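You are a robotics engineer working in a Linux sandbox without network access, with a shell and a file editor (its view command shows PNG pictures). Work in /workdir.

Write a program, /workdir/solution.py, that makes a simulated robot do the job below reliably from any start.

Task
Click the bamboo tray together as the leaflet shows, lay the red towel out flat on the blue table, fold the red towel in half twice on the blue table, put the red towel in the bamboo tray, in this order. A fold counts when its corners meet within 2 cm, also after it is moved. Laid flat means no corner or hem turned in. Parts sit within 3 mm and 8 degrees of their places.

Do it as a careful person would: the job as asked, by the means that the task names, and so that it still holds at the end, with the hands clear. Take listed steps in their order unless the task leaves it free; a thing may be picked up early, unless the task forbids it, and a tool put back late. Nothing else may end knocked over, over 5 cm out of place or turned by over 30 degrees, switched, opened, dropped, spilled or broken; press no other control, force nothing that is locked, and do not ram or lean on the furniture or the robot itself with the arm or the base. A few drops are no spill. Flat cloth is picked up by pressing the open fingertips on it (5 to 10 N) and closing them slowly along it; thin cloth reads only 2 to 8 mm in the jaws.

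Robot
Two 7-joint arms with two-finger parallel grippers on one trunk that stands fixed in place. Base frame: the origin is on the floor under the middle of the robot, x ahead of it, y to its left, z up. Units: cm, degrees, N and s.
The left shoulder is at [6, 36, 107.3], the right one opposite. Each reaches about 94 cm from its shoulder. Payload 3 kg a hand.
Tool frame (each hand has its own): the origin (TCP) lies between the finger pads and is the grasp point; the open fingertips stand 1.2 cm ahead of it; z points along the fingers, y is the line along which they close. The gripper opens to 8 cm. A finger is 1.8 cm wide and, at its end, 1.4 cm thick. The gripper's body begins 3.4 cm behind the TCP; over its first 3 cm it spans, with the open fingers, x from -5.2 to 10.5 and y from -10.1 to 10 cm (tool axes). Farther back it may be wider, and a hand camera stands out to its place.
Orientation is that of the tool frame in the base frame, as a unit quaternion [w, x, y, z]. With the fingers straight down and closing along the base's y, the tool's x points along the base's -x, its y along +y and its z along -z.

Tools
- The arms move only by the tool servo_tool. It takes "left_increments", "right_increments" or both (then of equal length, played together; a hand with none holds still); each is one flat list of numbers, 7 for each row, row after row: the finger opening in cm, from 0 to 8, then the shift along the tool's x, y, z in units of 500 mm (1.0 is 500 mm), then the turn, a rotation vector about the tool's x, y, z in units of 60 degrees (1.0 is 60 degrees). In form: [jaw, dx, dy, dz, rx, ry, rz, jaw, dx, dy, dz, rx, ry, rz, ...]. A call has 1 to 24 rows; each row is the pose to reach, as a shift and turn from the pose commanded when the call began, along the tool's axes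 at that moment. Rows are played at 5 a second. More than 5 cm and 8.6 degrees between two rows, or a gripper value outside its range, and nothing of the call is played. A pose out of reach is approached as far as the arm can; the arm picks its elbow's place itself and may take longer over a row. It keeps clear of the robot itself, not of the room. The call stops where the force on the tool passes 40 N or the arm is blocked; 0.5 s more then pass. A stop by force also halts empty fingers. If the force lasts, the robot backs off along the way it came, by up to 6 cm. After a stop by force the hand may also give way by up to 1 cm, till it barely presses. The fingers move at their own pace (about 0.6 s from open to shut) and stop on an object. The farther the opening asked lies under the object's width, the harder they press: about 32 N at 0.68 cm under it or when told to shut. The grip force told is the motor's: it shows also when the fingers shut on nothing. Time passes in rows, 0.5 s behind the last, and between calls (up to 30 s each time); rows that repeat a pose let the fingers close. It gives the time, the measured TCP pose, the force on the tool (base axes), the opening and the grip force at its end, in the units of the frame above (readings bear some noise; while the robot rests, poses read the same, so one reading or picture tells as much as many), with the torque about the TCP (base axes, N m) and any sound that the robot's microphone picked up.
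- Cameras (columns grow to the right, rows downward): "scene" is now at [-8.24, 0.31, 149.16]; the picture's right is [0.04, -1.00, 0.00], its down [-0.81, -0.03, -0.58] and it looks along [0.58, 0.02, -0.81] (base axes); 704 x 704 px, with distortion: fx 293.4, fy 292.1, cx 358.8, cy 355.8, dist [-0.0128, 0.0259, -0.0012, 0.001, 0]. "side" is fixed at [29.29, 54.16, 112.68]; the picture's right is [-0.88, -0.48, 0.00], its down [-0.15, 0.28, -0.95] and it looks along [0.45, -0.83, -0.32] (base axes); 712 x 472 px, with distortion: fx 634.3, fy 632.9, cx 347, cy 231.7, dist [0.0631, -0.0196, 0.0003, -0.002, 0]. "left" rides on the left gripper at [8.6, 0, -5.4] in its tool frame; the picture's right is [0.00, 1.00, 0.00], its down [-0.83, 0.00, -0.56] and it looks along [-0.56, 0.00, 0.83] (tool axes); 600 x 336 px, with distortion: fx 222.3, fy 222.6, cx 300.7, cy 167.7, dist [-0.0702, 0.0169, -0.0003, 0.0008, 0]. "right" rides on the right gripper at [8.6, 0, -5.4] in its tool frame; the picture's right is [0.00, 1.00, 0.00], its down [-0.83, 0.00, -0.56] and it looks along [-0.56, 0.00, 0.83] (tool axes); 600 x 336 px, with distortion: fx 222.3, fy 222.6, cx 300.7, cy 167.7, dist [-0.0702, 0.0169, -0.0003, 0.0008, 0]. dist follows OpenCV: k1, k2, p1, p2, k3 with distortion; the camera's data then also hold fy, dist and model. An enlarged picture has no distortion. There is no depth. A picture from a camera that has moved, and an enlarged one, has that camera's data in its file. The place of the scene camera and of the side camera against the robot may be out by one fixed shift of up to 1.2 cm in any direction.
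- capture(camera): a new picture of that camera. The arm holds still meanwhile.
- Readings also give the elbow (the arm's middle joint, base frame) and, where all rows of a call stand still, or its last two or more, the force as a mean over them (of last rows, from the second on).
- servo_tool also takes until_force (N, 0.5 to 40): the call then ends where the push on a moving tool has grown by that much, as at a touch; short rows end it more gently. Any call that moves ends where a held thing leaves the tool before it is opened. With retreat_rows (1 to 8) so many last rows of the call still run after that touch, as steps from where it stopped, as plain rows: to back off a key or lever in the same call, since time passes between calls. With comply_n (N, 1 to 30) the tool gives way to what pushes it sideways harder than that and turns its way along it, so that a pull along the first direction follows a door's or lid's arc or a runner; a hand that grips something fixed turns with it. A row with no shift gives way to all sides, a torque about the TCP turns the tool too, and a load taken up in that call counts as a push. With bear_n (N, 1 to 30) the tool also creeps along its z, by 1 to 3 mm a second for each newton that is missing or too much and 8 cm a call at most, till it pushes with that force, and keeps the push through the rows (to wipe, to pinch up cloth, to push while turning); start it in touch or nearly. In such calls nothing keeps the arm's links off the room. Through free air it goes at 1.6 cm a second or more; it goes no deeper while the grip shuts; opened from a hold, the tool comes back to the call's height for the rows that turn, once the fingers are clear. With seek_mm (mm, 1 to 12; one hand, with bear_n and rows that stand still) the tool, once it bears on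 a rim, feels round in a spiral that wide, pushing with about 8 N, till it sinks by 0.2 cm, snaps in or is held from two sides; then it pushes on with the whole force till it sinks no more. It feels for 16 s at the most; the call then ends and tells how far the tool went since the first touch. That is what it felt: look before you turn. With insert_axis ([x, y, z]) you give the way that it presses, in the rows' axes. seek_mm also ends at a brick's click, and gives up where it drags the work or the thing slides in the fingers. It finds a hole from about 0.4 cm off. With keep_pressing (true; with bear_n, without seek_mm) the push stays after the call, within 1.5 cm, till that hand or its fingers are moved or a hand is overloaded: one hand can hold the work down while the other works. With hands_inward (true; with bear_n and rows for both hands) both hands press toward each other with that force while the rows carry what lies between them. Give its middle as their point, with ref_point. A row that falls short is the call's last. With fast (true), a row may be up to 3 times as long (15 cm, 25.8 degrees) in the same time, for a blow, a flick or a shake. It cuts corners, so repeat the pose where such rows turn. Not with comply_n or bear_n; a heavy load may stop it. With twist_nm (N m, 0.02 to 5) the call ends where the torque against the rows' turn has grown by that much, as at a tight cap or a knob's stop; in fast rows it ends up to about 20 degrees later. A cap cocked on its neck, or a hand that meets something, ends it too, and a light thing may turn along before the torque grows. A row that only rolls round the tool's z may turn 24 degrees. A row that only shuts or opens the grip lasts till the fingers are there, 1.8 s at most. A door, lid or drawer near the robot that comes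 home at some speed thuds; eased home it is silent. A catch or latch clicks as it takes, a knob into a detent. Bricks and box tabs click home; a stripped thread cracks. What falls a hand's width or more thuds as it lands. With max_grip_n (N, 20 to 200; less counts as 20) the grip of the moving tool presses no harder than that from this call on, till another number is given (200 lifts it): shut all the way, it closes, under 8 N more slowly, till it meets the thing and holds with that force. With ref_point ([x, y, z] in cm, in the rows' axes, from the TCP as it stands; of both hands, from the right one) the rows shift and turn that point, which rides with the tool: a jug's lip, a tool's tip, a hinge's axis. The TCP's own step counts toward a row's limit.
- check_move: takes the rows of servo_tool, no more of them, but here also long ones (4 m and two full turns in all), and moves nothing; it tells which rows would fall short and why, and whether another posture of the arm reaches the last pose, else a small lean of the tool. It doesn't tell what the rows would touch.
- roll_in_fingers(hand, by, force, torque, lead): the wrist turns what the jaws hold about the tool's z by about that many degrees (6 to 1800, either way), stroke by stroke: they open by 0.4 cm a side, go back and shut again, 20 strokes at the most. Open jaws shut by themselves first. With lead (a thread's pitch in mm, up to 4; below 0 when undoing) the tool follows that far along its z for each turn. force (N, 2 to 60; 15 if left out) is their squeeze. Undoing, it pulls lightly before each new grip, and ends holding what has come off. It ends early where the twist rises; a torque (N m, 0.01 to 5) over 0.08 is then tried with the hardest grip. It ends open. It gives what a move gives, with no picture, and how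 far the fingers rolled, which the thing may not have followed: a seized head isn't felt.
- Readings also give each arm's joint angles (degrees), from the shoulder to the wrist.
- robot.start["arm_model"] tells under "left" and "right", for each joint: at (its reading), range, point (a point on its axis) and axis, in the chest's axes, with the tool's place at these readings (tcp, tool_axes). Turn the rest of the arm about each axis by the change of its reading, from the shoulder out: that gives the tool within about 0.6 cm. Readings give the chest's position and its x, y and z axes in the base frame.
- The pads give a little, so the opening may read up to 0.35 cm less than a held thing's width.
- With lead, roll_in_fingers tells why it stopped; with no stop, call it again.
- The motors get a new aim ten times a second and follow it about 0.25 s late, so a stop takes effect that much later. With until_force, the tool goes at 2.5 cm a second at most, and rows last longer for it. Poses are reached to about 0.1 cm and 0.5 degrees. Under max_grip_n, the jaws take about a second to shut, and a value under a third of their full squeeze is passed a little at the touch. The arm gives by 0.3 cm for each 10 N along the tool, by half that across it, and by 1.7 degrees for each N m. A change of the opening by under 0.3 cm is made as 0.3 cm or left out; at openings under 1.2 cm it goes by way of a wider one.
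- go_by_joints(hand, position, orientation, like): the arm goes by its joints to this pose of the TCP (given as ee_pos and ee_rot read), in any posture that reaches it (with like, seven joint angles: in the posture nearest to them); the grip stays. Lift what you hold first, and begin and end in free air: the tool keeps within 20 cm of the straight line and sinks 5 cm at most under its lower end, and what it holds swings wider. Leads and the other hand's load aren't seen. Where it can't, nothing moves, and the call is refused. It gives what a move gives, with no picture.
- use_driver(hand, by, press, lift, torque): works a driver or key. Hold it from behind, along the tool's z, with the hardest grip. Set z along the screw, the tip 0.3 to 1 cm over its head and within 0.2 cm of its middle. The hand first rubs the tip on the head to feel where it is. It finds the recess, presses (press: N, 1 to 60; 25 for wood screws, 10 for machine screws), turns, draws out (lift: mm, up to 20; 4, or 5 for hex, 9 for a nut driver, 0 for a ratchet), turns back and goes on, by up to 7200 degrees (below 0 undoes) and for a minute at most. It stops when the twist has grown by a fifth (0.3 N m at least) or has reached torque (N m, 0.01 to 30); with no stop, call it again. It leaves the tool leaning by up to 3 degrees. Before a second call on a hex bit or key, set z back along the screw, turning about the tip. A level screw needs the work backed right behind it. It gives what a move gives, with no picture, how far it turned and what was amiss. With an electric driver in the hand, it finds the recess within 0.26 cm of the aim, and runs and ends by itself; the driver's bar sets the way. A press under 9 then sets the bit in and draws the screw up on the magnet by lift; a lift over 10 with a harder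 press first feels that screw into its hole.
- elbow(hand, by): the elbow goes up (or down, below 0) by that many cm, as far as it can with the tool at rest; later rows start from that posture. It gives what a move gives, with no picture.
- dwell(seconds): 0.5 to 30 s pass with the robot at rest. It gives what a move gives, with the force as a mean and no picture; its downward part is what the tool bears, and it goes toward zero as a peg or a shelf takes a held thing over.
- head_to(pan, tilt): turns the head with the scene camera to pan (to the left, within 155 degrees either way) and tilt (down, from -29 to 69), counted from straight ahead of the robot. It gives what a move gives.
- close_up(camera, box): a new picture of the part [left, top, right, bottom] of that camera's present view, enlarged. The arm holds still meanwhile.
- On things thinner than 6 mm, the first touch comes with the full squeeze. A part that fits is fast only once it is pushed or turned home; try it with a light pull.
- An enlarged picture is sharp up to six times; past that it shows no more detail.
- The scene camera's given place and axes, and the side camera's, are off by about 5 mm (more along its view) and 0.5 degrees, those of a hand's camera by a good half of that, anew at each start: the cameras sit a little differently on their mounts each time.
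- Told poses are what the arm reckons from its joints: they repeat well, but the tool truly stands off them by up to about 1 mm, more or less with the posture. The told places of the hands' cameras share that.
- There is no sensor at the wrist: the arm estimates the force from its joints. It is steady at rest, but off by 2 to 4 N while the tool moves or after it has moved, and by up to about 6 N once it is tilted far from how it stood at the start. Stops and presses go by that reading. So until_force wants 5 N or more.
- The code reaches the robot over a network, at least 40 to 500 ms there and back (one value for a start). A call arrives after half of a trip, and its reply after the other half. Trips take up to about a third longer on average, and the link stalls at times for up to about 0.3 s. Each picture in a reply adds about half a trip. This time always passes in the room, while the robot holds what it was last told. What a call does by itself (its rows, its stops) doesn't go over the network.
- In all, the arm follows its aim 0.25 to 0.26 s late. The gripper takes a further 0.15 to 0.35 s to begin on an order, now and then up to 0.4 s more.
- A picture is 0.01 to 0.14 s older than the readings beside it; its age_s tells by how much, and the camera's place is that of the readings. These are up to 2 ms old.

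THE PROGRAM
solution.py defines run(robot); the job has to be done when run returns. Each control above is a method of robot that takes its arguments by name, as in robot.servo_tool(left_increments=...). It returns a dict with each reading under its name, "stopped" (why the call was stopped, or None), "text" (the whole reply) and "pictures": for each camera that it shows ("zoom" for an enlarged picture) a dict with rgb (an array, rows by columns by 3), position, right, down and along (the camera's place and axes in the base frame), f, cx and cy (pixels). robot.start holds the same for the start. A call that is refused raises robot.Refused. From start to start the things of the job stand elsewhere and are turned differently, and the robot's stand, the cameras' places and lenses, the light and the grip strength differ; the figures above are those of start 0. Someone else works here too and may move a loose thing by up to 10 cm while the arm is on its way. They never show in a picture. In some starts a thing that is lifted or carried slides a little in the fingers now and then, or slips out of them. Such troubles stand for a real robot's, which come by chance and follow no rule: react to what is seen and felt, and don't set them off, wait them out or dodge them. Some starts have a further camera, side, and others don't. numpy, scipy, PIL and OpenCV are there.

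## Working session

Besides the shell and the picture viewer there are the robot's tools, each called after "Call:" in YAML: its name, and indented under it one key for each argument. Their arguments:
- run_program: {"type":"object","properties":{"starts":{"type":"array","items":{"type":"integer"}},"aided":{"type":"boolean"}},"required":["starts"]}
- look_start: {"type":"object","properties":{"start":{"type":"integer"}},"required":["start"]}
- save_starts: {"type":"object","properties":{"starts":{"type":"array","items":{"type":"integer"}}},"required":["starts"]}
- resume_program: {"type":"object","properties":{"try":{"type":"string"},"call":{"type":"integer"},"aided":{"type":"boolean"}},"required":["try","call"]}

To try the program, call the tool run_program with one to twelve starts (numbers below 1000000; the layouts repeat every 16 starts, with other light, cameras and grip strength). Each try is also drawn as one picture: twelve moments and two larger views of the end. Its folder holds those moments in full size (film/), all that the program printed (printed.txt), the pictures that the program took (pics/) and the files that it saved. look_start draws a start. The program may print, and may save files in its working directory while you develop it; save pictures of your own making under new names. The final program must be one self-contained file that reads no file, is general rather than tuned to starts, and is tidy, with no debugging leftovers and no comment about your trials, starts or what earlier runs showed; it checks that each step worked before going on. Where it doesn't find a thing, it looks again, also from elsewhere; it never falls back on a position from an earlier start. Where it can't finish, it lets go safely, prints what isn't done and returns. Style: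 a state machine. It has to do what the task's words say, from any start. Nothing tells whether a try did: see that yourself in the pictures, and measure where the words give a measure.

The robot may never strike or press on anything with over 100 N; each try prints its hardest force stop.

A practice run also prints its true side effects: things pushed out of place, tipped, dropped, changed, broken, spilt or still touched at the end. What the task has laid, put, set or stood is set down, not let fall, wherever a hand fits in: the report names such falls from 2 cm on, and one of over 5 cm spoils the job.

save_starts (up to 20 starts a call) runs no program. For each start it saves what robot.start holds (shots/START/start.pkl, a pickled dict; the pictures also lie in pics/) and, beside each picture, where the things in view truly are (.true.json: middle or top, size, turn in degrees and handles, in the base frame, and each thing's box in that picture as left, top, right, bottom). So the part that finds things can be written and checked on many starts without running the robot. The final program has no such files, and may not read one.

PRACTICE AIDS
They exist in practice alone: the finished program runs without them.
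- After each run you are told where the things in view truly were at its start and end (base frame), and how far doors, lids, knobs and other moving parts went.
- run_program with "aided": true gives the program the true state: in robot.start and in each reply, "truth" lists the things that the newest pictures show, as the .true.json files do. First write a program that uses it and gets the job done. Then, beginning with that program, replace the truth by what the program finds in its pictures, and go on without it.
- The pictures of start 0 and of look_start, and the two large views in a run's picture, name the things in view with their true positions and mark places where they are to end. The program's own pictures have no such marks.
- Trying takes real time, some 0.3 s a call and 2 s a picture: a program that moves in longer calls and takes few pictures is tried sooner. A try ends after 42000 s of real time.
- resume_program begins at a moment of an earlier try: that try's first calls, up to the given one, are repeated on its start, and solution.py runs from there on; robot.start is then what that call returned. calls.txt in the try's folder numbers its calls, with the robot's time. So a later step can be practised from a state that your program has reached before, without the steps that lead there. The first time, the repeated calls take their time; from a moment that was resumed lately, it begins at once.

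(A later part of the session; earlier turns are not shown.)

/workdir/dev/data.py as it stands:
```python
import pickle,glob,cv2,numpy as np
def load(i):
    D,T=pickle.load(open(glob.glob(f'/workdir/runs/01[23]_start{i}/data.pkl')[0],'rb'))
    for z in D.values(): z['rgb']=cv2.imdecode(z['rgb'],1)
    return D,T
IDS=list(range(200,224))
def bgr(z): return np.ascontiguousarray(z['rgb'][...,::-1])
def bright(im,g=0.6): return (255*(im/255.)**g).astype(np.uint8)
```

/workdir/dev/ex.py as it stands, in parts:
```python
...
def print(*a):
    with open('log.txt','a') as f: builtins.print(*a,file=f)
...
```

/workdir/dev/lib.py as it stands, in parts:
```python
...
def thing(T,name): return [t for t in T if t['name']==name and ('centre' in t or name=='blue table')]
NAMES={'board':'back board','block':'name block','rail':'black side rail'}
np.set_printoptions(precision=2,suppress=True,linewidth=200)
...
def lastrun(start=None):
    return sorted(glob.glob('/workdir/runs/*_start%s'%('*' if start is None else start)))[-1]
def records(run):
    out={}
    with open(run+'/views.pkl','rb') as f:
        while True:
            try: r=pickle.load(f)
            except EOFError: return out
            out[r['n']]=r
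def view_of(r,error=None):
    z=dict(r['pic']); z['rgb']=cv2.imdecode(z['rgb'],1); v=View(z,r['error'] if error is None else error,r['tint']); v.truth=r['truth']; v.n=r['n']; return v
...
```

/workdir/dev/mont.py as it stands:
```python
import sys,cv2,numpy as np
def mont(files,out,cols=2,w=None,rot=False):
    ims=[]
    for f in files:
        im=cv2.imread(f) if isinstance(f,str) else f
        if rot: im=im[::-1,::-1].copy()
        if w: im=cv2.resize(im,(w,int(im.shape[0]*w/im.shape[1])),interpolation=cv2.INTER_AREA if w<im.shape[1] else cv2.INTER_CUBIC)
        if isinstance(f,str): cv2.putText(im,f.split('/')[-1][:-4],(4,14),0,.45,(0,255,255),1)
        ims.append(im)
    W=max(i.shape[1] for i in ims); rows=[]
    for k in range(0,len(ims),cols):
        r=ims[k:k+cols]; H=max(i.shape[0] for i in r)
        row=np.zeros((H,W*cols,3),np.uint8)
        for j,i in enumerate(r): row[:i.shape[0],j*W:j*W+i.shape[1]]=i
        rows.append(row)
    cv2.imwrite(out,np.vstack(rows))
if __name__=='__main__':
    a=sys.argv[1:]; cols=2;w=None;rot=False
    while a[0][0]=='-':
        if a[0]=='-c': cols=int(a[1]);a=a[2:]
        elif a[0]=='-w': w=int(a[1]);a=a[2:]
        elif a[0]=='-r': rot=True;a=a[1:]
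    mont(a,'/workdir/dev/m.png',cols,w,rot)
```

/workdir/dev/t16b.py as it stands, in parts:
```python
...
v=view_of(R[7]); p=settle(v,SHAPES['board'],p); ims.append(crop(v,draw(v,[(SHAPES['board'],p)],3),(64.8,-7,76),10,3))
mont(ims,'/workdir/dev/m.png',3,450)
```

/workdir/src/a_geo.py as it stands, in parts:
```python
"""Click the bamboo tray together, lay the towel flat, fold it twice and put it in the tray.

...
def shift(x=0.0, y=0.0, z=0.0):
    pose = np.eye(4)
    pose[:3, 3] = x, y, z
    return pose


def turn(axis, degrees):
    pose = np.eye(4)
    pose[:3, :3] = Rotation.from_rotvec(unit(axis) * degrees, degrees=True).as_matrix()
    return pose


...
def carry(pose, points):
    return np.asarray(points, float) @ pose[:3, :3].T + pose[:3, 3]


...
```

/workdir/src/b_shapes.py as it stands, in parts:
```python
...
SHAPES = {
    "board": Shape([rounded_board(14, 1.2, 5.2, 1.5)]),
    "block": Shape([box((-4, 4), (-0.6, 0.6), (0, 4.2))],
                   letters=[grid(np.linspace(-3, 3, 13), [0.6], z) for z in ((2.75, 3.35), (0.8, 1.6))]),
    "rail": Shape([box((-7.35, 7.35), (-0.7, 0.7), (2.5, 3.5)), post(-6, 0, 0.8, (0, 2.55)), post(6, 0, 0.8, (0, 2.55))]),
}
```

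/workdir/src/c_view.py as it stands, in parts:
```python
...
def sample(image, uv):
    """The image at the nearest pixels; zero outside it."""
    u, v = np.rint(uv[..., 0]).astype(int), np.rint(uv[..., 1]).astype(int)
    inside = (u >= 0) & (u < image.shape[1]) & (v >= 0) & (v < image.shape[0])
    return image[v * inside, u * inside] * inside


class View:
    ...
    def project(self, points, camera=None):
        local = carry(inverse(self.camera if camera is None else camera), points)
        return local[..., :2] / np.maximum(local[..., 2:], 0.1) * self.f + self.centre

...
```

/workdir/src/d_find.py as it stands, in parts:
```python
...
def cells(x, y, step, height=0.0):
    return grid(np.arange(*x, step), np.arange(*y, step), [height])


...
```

```bash
cd /workdir && for s in 96 97 99 100 101 104 105 107 108 109 110 111; do echo "--- $s"; sed -n '1,/== insert/p' runs/017_start$s/log.txt | grep -E "calibrated|!|effort|slide|grasp|close|low|TROUBLE" | cut -c8-210 | uniq -w 8 | head -9; done
```

```text
--- 96
calibrated [0.01 0.01 0.61 0.15 0.05 0.19] [0.94 0.93 0.95 0.93] err [-0.15 -0.13 -0.07] yaw -0.1 tilt 0/0.0
  effort 6.42
  slide [ 72.83 -53.09  74.  ] [ 66.83 -49.09  74.  ] 1.41
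  grasp [0.04 2.38] [ 76.63 -27.66  78.7 ] [0. 0. 0.] 80.79
  close 11 1.44 [ 0.03 -0.13 -0.02] err [-0.04  0.04  0.  ] yaw -0.5 tilt 0/0.0
  grasp [0.04 2.33] [ 76.76 -27.64  78.7 ] [0. 0. 0.] 80.76
  low 0.90 [0.03 0.05 0.04] err [-0.07 -0.06 -0.07] yaw -0.3 tilt 0/0.0
--- 97
calibrated [-0.28 -0.01  0.06 -0.11  0.01  0.07] [0.93 0.92 0.96 0.93] err [ 0.06  0.1  -0.07] yaw 0.4 tilt 0/0.0
  effort 0
  grasp [0.03 3.34] [66.46 -9.33 78.7 ] [0. 0. 0.] 62.76
  close 9 1.51 [0.07 0.04 0.84] err [ 0.05 -0.12 -0.1 ] yaw -0.6 tilt 1/0.0
  grasp [0.03 3.39] [66.43 -9.25 78.7 ] [0. 0. 0.] 63.53
  low 0.94 [ 0.06 -0.07 -0.  ] err [ 0.    0.13 -0.07] yaw 0.3 tilt 0/0.0
--- 99
calibrated [-0.13  0.04  0.09 -0.21 -0.18  0.46] [0.95 0.94 0.95 0.95] err [-0.    0.12 -0.07] yaw -0.6 tilt 0/0.0
  effort 0.23
  slide [ 64.48 -40.62  74.  ] [ 62.48 -40.62  74.  ] 0.01
  grasp [0.58 2.93] [ 78.66 -10.04  78.7 ] [  7.85 -13.94   0.  ] 99.72
  close 11 1.45 [ 0.16  0.05 -0.13] err [-0.04 -0.03  0.  ] yaw 0.2 tilt 0/0.0
  grasp [0.58 3.04] [78.54 -9.92 78.7 ] [  7.82 -13.96   0.  ] 99.47
  low 0.93 [0.02 0.02 0.03] err [-0.05  0.06 -0.07] yaw -0.0 tilt 0/0.0
--- 100
calibrated [ 0.09 -0.2   0.16  0.34 -0.05 -0.31] [0.92 0.91 0.85 0.92] err [ 0.06  0.04 -0.07] yaw 0.1 tilt 0/0.0
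  effort 0
  grasp [1.35 0.71] [66.75 -2.59 78.7 ] [0. 0. 0.] 68.63
  close 9 1.66 [-0.19 -0.22 -0.12] err [ 0.07 -0.02  0.  ] yaw 0.3 tilt 0/0.0
  grasp [1.79 0.49] [67.   -2.75 78.7 ] [0. 0. 0.] 68.73
     ! {} ['stopped in row 4 (right hand): the held thing left the tool; the commanded pose is now the measured one'] [] 
TROUBLE the board has slipped out of the fingers
  effort 0
  grasp [1.12 0.96] [63.63 -5.22 75.71] [ 1.57 -7.84  0.  ] 73.24
--- 101
calibrated [-0.36 -0.02  0.14 -0.11 -0.27 -0.04] [0.92 0.93 0.92 0.93] err [-0.08 -0.04 -0.07] yaw -0.0 tilt 0/0.0
  effort 0
  grasp [0.25 2.05] [74.03 -6.54 78.86] [ 9.93 -1.22  0.  ] 59.58
  close 9 1.35 [0.17 0.21 0.44] err [ 0.16 -0.02  0.  ] yaw -0.6 tilt 0/0.0
  grasp [0.25 1.91] [73.84 -6.35 78.86] [ 9.93 -1.14  0.  ] 59.83
  low 0.91 [-0.01 -0.06 -0.03] err [-0.09  0.03 -0.07] yaw -0.1 tilt 0/0.0
--- 104
calibrated [-0.12  0.24  0.19 -0.17 -0.04  0.39] [0.96 0.95 0.83 0.95] err [-0.19 -0.02 -0.07] yaw -0.7 tilt 0/0.0
  effort 0
  grasp [0.04 3.9 ] [ 70.34 -18.99  78.7 ] [0. 0. 0.] 81.30
  close 9 1.39 [-0.02 -0.11 -0.56] err [-0.1  -0.04  0.  ] yaw -0.5 tilt 0/0.0
  grasp [0.04 3.9 ] [ 70.45 -18.99  78.7 ] [0. 0. 0.] 80.76
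  low 0.92 [-0.08  0.07  0.04] err [-0.1   0.13 -0.07] yaw -0.7 tilt 0/0.0
--- 105
calibrated [ 0.01  0.27 -0.13  0.32  0.26  0.46] [0.94 0.95 0.94 0.94] err [-0.05  0.06 -0.07] yaw 0.5 tilt 0/0.0
  effort 1.64
  slide [ 67.95 -25.44  74.  ] [ 61.95 -27.44  74.  ] 0.00
  grasp [0.78 1.72] [75.92  1.55 78.7 ] [  3.47 -15.62   0.  ] 74.28
  close 11 1.56 [-0.02 -0.09 -0.24] err [0.16 0.05 0.  ] yaw 0.3 tilt 0/0.0
  grasp [0.8  1.65] [76.02  1.55 78.7 ] [  3.4  -15.63   0.  ] 74.07
     ! {} ['stopped in row 4 (right hand): the held thing left the tool; the commanded pose is now the measured one'] [('right', array([1.45, 0.25]))] [('right', [74.88, 1.32, 86.28], [24, 50, 7, 79, -16
TROUBLE the board has slipped out of the fingers
  effort 0.01
--- 107
calibrated [-0.03 -0.05  0.11 -0.06  0.02 -0.06] [0.94 0.93 0.9  0.95] err [-0.13  0.07 -0.07] yaw -0.4 tilt 0/0.0
  effort 0
  grasp [0.8  2.95] [76.61  0.4  78.7 ] [  2.75 -15.76   0.  ] 72.64
  close 9 1.48 [ 0.01 -0.01  0.04] err [ 0.19 -0.15  0.  ] yaw -0.0 tilt 0/0.0
  grasp [0.8  2.95] [76.62  0.41 78.7 ] [  2.77 -15.76   0.  ] 72.68
  low 0.85 [ 0.07 -0.01 -0.02] err [-0.12  0.12 -0.07] yaw -0.5 tilt 0/0.0
--- 108
calibrated [ 0.08 -0.05 -0.34 -0.08  0.04 -0.3 ] [0.95 0.92 0.87 0.94] err [ 0.01  0.07 -0.07] yaw -0.0 tilt 0/0.0
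  effort 0
  grasp [0.49 3.7 ] [ 78.63 -11.77  78.7 ] [ 4.46 -6.64  0.  ] -74.60
  close 9 1.56 [-0.08 -0.1  -0.17] err [-0.07 -0.15  0.  ] yaw -0.3 tilt 0/0.0
  grasp [0.51 3.69] [ 78.77 -11.78  78.7 ] [ 4.44 -6.66  0.  ] -74.73
  low 0.84 [ 0.01 -0.01 -0.07] err [ 0.02  0.07 -0.07] yaw -0.1 tilt 0/0.0
--- 109
calibrated [-0.2   0.36 -0.05  0.12  0.25  0.12] [0.95 0.93 0.87 0.95] err [ 0.07  0.1  -0.07] yaw 0.5 tilt 0/0.0
  effort 0.12
  slide [ 68.22 -33.41  74.  ] [ 66.22 -33.41  74.  ] 0
  grasp [1.18 1.53] [77.63 -2.88 78.7 ] [  1.97 -23.92   0.  ] 69.89
  close 13 1.28 [-0.05 -0.06 -0.68] err [0.07 0.   0.  ] yaw 0.0 tilt 0/0.0
  grasp [1.18 1.53] [77.66 -2.92 78.7 ] [  1.69 -23.94   0.  ] 69.25
  low 0.92 [ 0.02 -0.01 -0.09] err [ 0.01  0.05 -0.07] yaw -0.5 tilt 0/0.0
--- 110
calibrated [-0.2  -0.1   0.28 -0.24 -0.    0.34] [0.9  0.93 0.93 0.94] err [-0.03  0.05 -0.07] yaw -0.1 tilt 0/0.0
  effort 3.61
  slide [ 75.26 -42.08  74.  ] [ 65.26 -42.08  74.  ] 0
  grasp [2.09 1.35] [ 83.83 -13.14  78.86] [ 9.38 -8.68  0.  ] 69.82
  close 11 1.55 [0.21 0.13 0.13] err [ 0.18 -0.09  0.  ] yaw -0.4 tilt 0/0.0
  grasp [2.07 1.39] [ 83.73 -12.92  78.86] [ 9.4  -8.66  0.  ] 69.78
  low 0.86 [ 0.07 -0.05 -0.03] err [-0.03  0.25 -0.07] yaw -0.1 tilt 0/0.0
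--- 111
calibrated [ 0.09 -0.04  0.1   0.15  0.2   0.24] [0.95 0.96 0.96 0.94] err [ 0.02 -0.02 -0.07] yaw -0.1 tilt 0/0.0
  effort 1.79
  slide [ 67.32 -50.42  74.  ] [ 61.32 -46.42  74.  ] 0
  grasp [0.17 4.04] [ 76.55 -15.42  78.7 ] [0. 0. 0.] 48.77
  close 11 1.58 [ 0.04 -0.07  0.12] err [ 0.05 -0.13  0.  ] yaw 0.2 tilt 0/0.0
  grasp [0.18 3.97] [ 76.63 -15.41  78.7 ] [0. 0. 0.] 48.90
  low 0.93 [0.01 0.01 0.04] err [ 0.01  0.02 -0.07] yaw -0.2 tilt 0/0.0
```

```bash
cd /workdir && grep -h "seen .* board" runs/017_*/log.txt | awk '{print}' | grep -E " 74\.6 ?\]" | cut -c8-110 | head -24; cat > dev/t19.py <<'E'
from lib import *
ims=[]
for s,n in ((97,14),(97,17),(99,16),(107,14),(100,11),(105,13)):
    r=records(lastrun(s))[n]; im=bright(cv2.imdecode(r['pic']['rgb'],1)[...,::-1],.7).copy(); cv2.putText(im,f'{s}:{n}',(4,28),0,1,(0,255,255),2); ims.append(im)
mont(ims,'/workdir/dev/m.png',3,480)
E
python3 dev/t19.py
```

```text
  seen 11 board 1.64 [65.71 -2.36 74.6 ] True err [-0.29 -0.    0.29] yaw 0.3 tilt 90/90.0
  seen 14 board 1.64 [65.71 -2.36 74.6 ] True err [-0.29 -0.    0.29] yaw 0.3 tilt 90/90.0
  seen 17 board 1.65 [65.71 -2.36 74.6 ] True err [-0.29 -0.    0.28] yaw 0.4 tilt 90/90.0
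  seen 14 board 0.97 [ 56.82 -37.9   74.6 ] False err [-0.15  0.06 -0.  ] yaw -0.8 tilt 0/0.0
  seen 17 board 1.02 [86.51 30.87 74.6 ] True err [74.19 -2.6  -7.4 ] yaw 73.9 tilt 0/90.0
  seen 20 board 0.99 [ 56.82 -37.9   74.6 ] False err [-0.14  0.06 -0.  ] yaw -0.8 tilt 0/0.0
  seen 23 board 1.08 [86.93 31.09 74.6 ] True err [74.54 -2.6  -7.61] yaw 73.5 tilt 0/90.0
  seen 26 board 0.99 [ 56.82 -37.89  74.6 ] False err [-0.14  0.06 -0.  ] yaw -0.9 tilt 0/0.0
  seen 29 board 1.09 [86.51 30.1  74.6 ] True err [73.51 -2.6  -7.19] yaw 73.7 tilt 0/90.0
  seen 14 board 1.34 [ 63.74 -48.05  74.6 ] False err [-0.16  0.02 -0.  ] yaw 0.1 tilt 0/0.0
  seen 20 board 1.32 [ 63.85 -48.13  74.6 ] False err [-0.24 -0.   -0.  ] yaw -0.3 tilt 0/0.0
  seen 26 board 1.33 [ 64.14 -48.13  74.6 ] False err [-0.24  0.   -0.  ] yaw 0.3 tilt 0/0.0
  seen 19 board 0.94 [ 62.16 -27.48  74.6 ] False err [-0.14  0.03 -0.  ] yaw 0.2 tilt 0/0.0
  seen 26 board 0.94 [ 62.16 -27.47  74.6 ] False err [-0.14  0.03 -0.  ] yaw 0.2 tilt 0/0.0
  seen 23 board 0.26 [ 65.16 -31.91  74.6 ] False err [ 0.61 -2.26 -0.  ] yaw -28.2 tilt 0/0.0
  seen 14 board 1.26 [ 65.93 -38.99  74.6 ] False err [-0.09 -0.04 -0.  ] yaw 0.2 tilt 0/0.0
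  seen 20 board 1.27 [ 65.74 -39.04  74.6 ] False err [-0.13 -0.07 -0.  ] yaw 0.2 tilt 0/0.0
  seen 26 board 1.26 [ 65.68 -39.14  74.6 ] False err [-0.12 -0.1  -0.  ] yaw 0.3 tilt 0/0.0
  seen 8 board 0.98 [77.34 -0.52 74.6 ] True err [ 0.08 -2.    2.44] yaw -4.4 tilt 0/90.0
  seen 18 board 0.97 [ 66.95 -30.77  74.6 ] False err [ 0.01  0.06 -0.  ] yaw 0.3 tilt 0/0.0
  seen 21 board 0.70 [96.91 33.75 74.6 ] True err [-70.68  -2.6   10.69] yaw -14.4 tilt 0/90.0
  seen 27 board 0.94 [ 66.95 -30.77  74.6 ] False err [ 0.01  0.06 -0.  ] yaw 0.3 tilt 0/0.0
  seen 30 board 0.79 [97.66 35.05 74.6 ] True err [-72.14  -2.6   11.07] yaw -14.7 tilt 0/90.0
  seen 35 board 0.94 [ 66.94 -30.77  74.6 ] False err [ 0.01  0.07 -0.  ] yaw 0.2 tilt 0/0.0
```

View /workdir/dev/m.png

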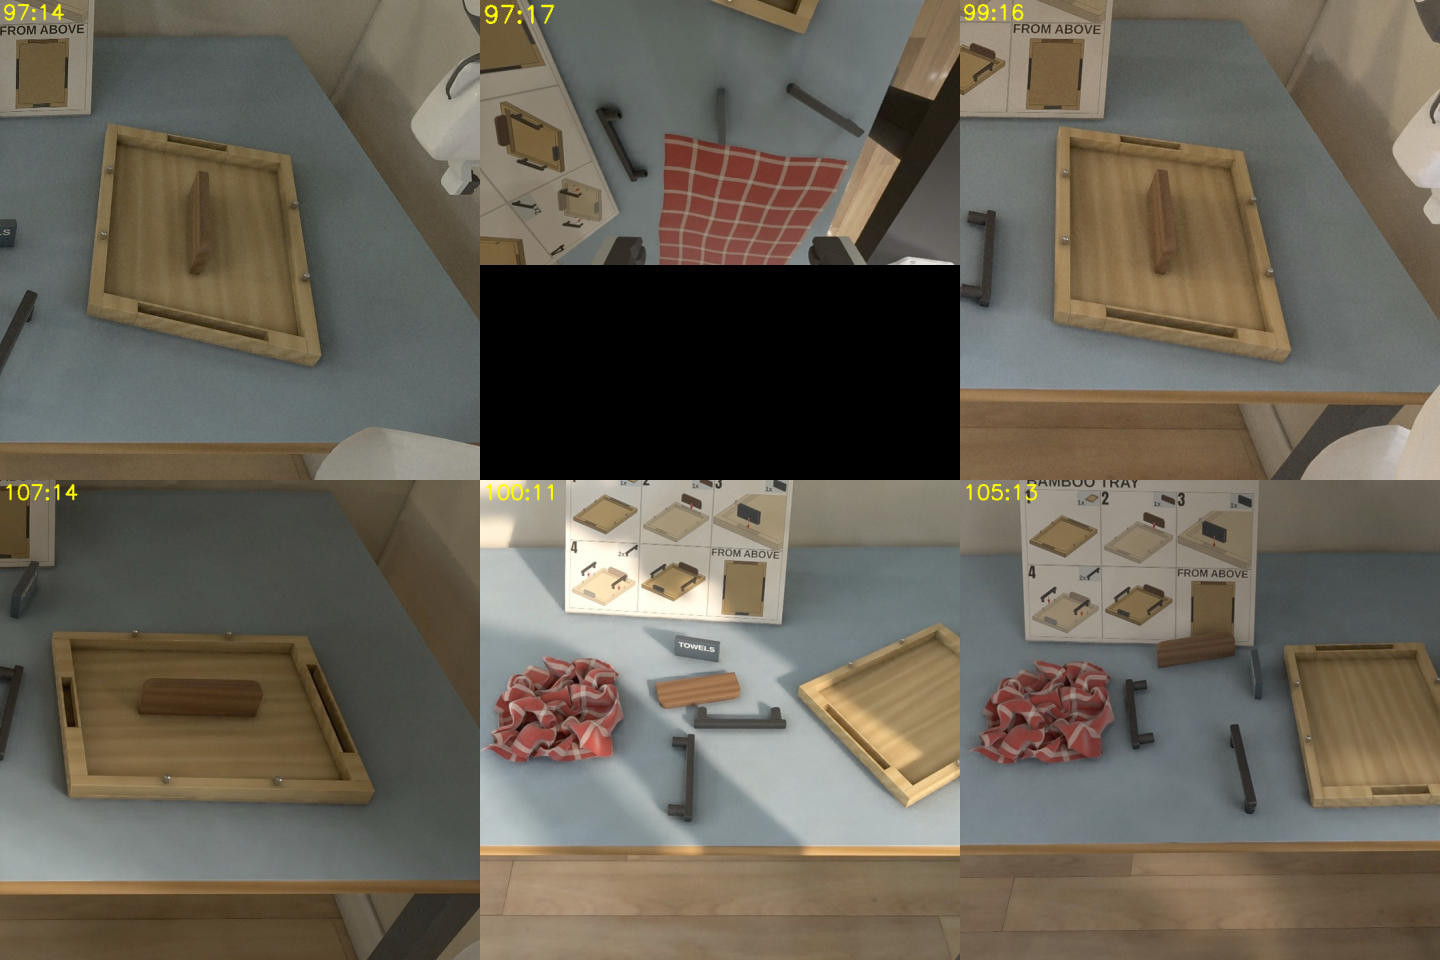

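```bash
cd /workdir && for f in runs/017_*/log.txt; do grep -B9 -E "pressed 15 \[ ?-?[0-9.]+ +-?[0-9.]+ +-0\.[3-9]" $f | grep -v "==" | cut -c8-215 | sed "s/^/${f:14:3}/"; done | head -40; cat > dev/t19.py <<'E'
from lib import *
for s in (96,97,99,101,104,105,107,108,109,110,111):
    R=records(lastrun(s))
    for n,r in R.items():
        b=thing(r['truth'],'back board'); t=[x for x in thing(r['truth'],'bamboo tray')]
        if r['camera']=='scene' and b and t and np.linalg.norm(np.subtract(b[0]['centre'],t[0]['centre']))<4:
            v=view_of(r); P=shift(*b[0]['centre'])@turn(Z,b[0]['yaw'])@shift(0,0,-2.6)
            uv=v.project(carry(P,SHAPES['board'].core)); uf=v.project(np.array(t[0]['centre'])-Z+cells((-8,8),(-8,8),.5))
            f=lambda im:'%.2f/%.2f'%(np.median(sample(im,uv)),np.median(sample(im,uf)))
            print(s,n,'light',f(v.light),'red',f(v.red),'yellow',f(v.yellow)); break
E
python3 dev/t19.py
```

```text
101  held 11 0.78 [-0.    0.03 -0.07 -0.09] before err [ 0.12 -0.09 -0.06] yaw -0.3 tilt 0/0.2 after err [ 0.12 -0.07  0.01] yaw -0.3 tilt 0/0.2
101  low 0.91 [-0.01 -0.06 -0.03] err [-0.09  0.03 -0.07] yaw -0.1 tilt 0/0.0
101  touched [-0.12 -0.02 -0.3  -0.07 -0.01  0.03] [4.3 1.6 0.7]
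101  sought [0.4  0.33 1.82 0.41 1.08 0.11] [ 3.1  1.1 -0.5] ['the right tool went since the first touch: [-0.34, 0.14, -2.01]', 'stopped in row 3 (right hand): the force on the tool passed its limit at 40 N (th
101  slid [-0.04  0.06 -0.03  0.29  0.11  0.15] [ 1.8  1.6 -0.4]
101  swung [-0.02  0.01 -0.02 -0.13 -0.15 -0.28] [2.5 0.2 0.5]
101  touched [ 0.   -0.04 -0.46 -0.3   0.29 -0.1 ] [ 2.7 -0.3 -0.1]
101  sought [-0.2   0.12 -0.11 -0.79  0.68 -0.73] [-2.8  2.6  8.6] ['the right tool went since the first touch: [-0.11, 0.21, -0.15]']
101  pressed 15 [-0.17  0.38 -0.92 -0.97  0.78 -0.05] [-2.1  0.8 10.5]
110  tray in view 12 1.66 [-0.1   0.09  0.04] err [-0.07  0.17 -0.07] yaw -0.1 tilt 0/0.0
110  held 13 0.78 [ 0.04  0.04 -0.1   0.07] before err [ 0.22  0.03 -0.02] yaw 0.1 tilt 1/0.1 after err [0.16 0.08 0.07] yaw 0.1 tilt 1/0.1
110  low 0.86 [ 0.07 -0.05 -0.03] err [-0.03  0.25 -0.07] yaw -0.1 tilt 0/0.0
110  eased [-0.06 -0.01  0.02 -0.24 -0.09  0.08] [ 2.9 -1.2  3.3]
110  slid [ 0.07  0.04  0.04  0.35  0.23 -0.01] [ 2.8 -0.4 -0.3]
110  swung [-0.06 -0.04 -0.13  0.05 -0.28  0.  ] [-0.2 -0.1  4.9]
110  eased [ 0.01  0.    0.03  0.05 -0.28  0.  ] [ 0.8 -0.9  6. ]
110  pressed 15 [-0.01 -0.02 -0.66  0.06 -0.16  0.12] [-1.5  0.3 11.5]
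111  tray in view 24 1.64 [ 0.02 -0.2  -0.35] err [ 0.01 -0.   -0.07] yaw 0.2 tilt 0/0.0
111  held 25 0.83 [-0.09  0.    0.06  0.12] before err [-0.01 -0.01  0.01] yaw -0.0 tilt 0/0.1 after err [-0.09 -0.01 -0.05] yaw -0.0 tilt 0/0.1
111  low 0.92 [0.03 0.04 0.01] err [ 0.03  0.04 -0.07] yaw 0.2 tilt 0/0.0
111  eased [-0.1  -0.08 -0.29  0.16  0.26  0.01] [-0.7  1.1  3.7]
111  slid [-0.07  0.02 -0.05  0.09  0.35  0.01] [0.8 1.3 3.7]
111  swung [ 0.04 -0.02 -0.01 -0.04 -0.2   0.24] [1.1 1.  6.3]
111  eased [-0.16 -0.02 -0.12  0.07  0.03 -0.08] [0.5 3.  7.7]
111  pressed 15 [-0.01 -0.05 -0.92  0.07  0.03 -0.08] [-2.7  2.5 14.6]
96 14 light 3.94/4.23 red 0.45/0.35 yellow 0.49/0.51
97 12 light 3.68/3.97 red 0.46/0.36 yellow 0.51/0.54
99 14 light 3.92/4.17 red 0.46/0.35 yellow 0.51/0.52
101 12 light 3.36/3.74 red 0.50/0.36 yellow 0.55/0.55
104 12 light 3.76/4.17 red 0.51/0.36 yellow 0.52/0.52
105 17 light 3.55/3.88 red 0.50/0.37 yellow 0.58/0.56
107 12 light 3.24/3.78 red 0.55/0.37 yellow 0.72/0.62
108 12 light 3.53/4.04 red 0.51/0.36 yellow 0.58/0.54
109 16 light 3.41/3.81 red 0.53/0.39 yellow 0.65/0.62
110 14 light 3.63/4.26 red 0.50/0.34 yellow 0.58/0.53
111 14 light 4.10/4.39 red 0.46/0.35 yellow 0.48/0.51sed: -e expression #1, char 8: unknown option to 's'
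sed: -e expression #1, char 8: unknown option to 's'
sed: -e expression #1, char 8: unknown option to 's'
```

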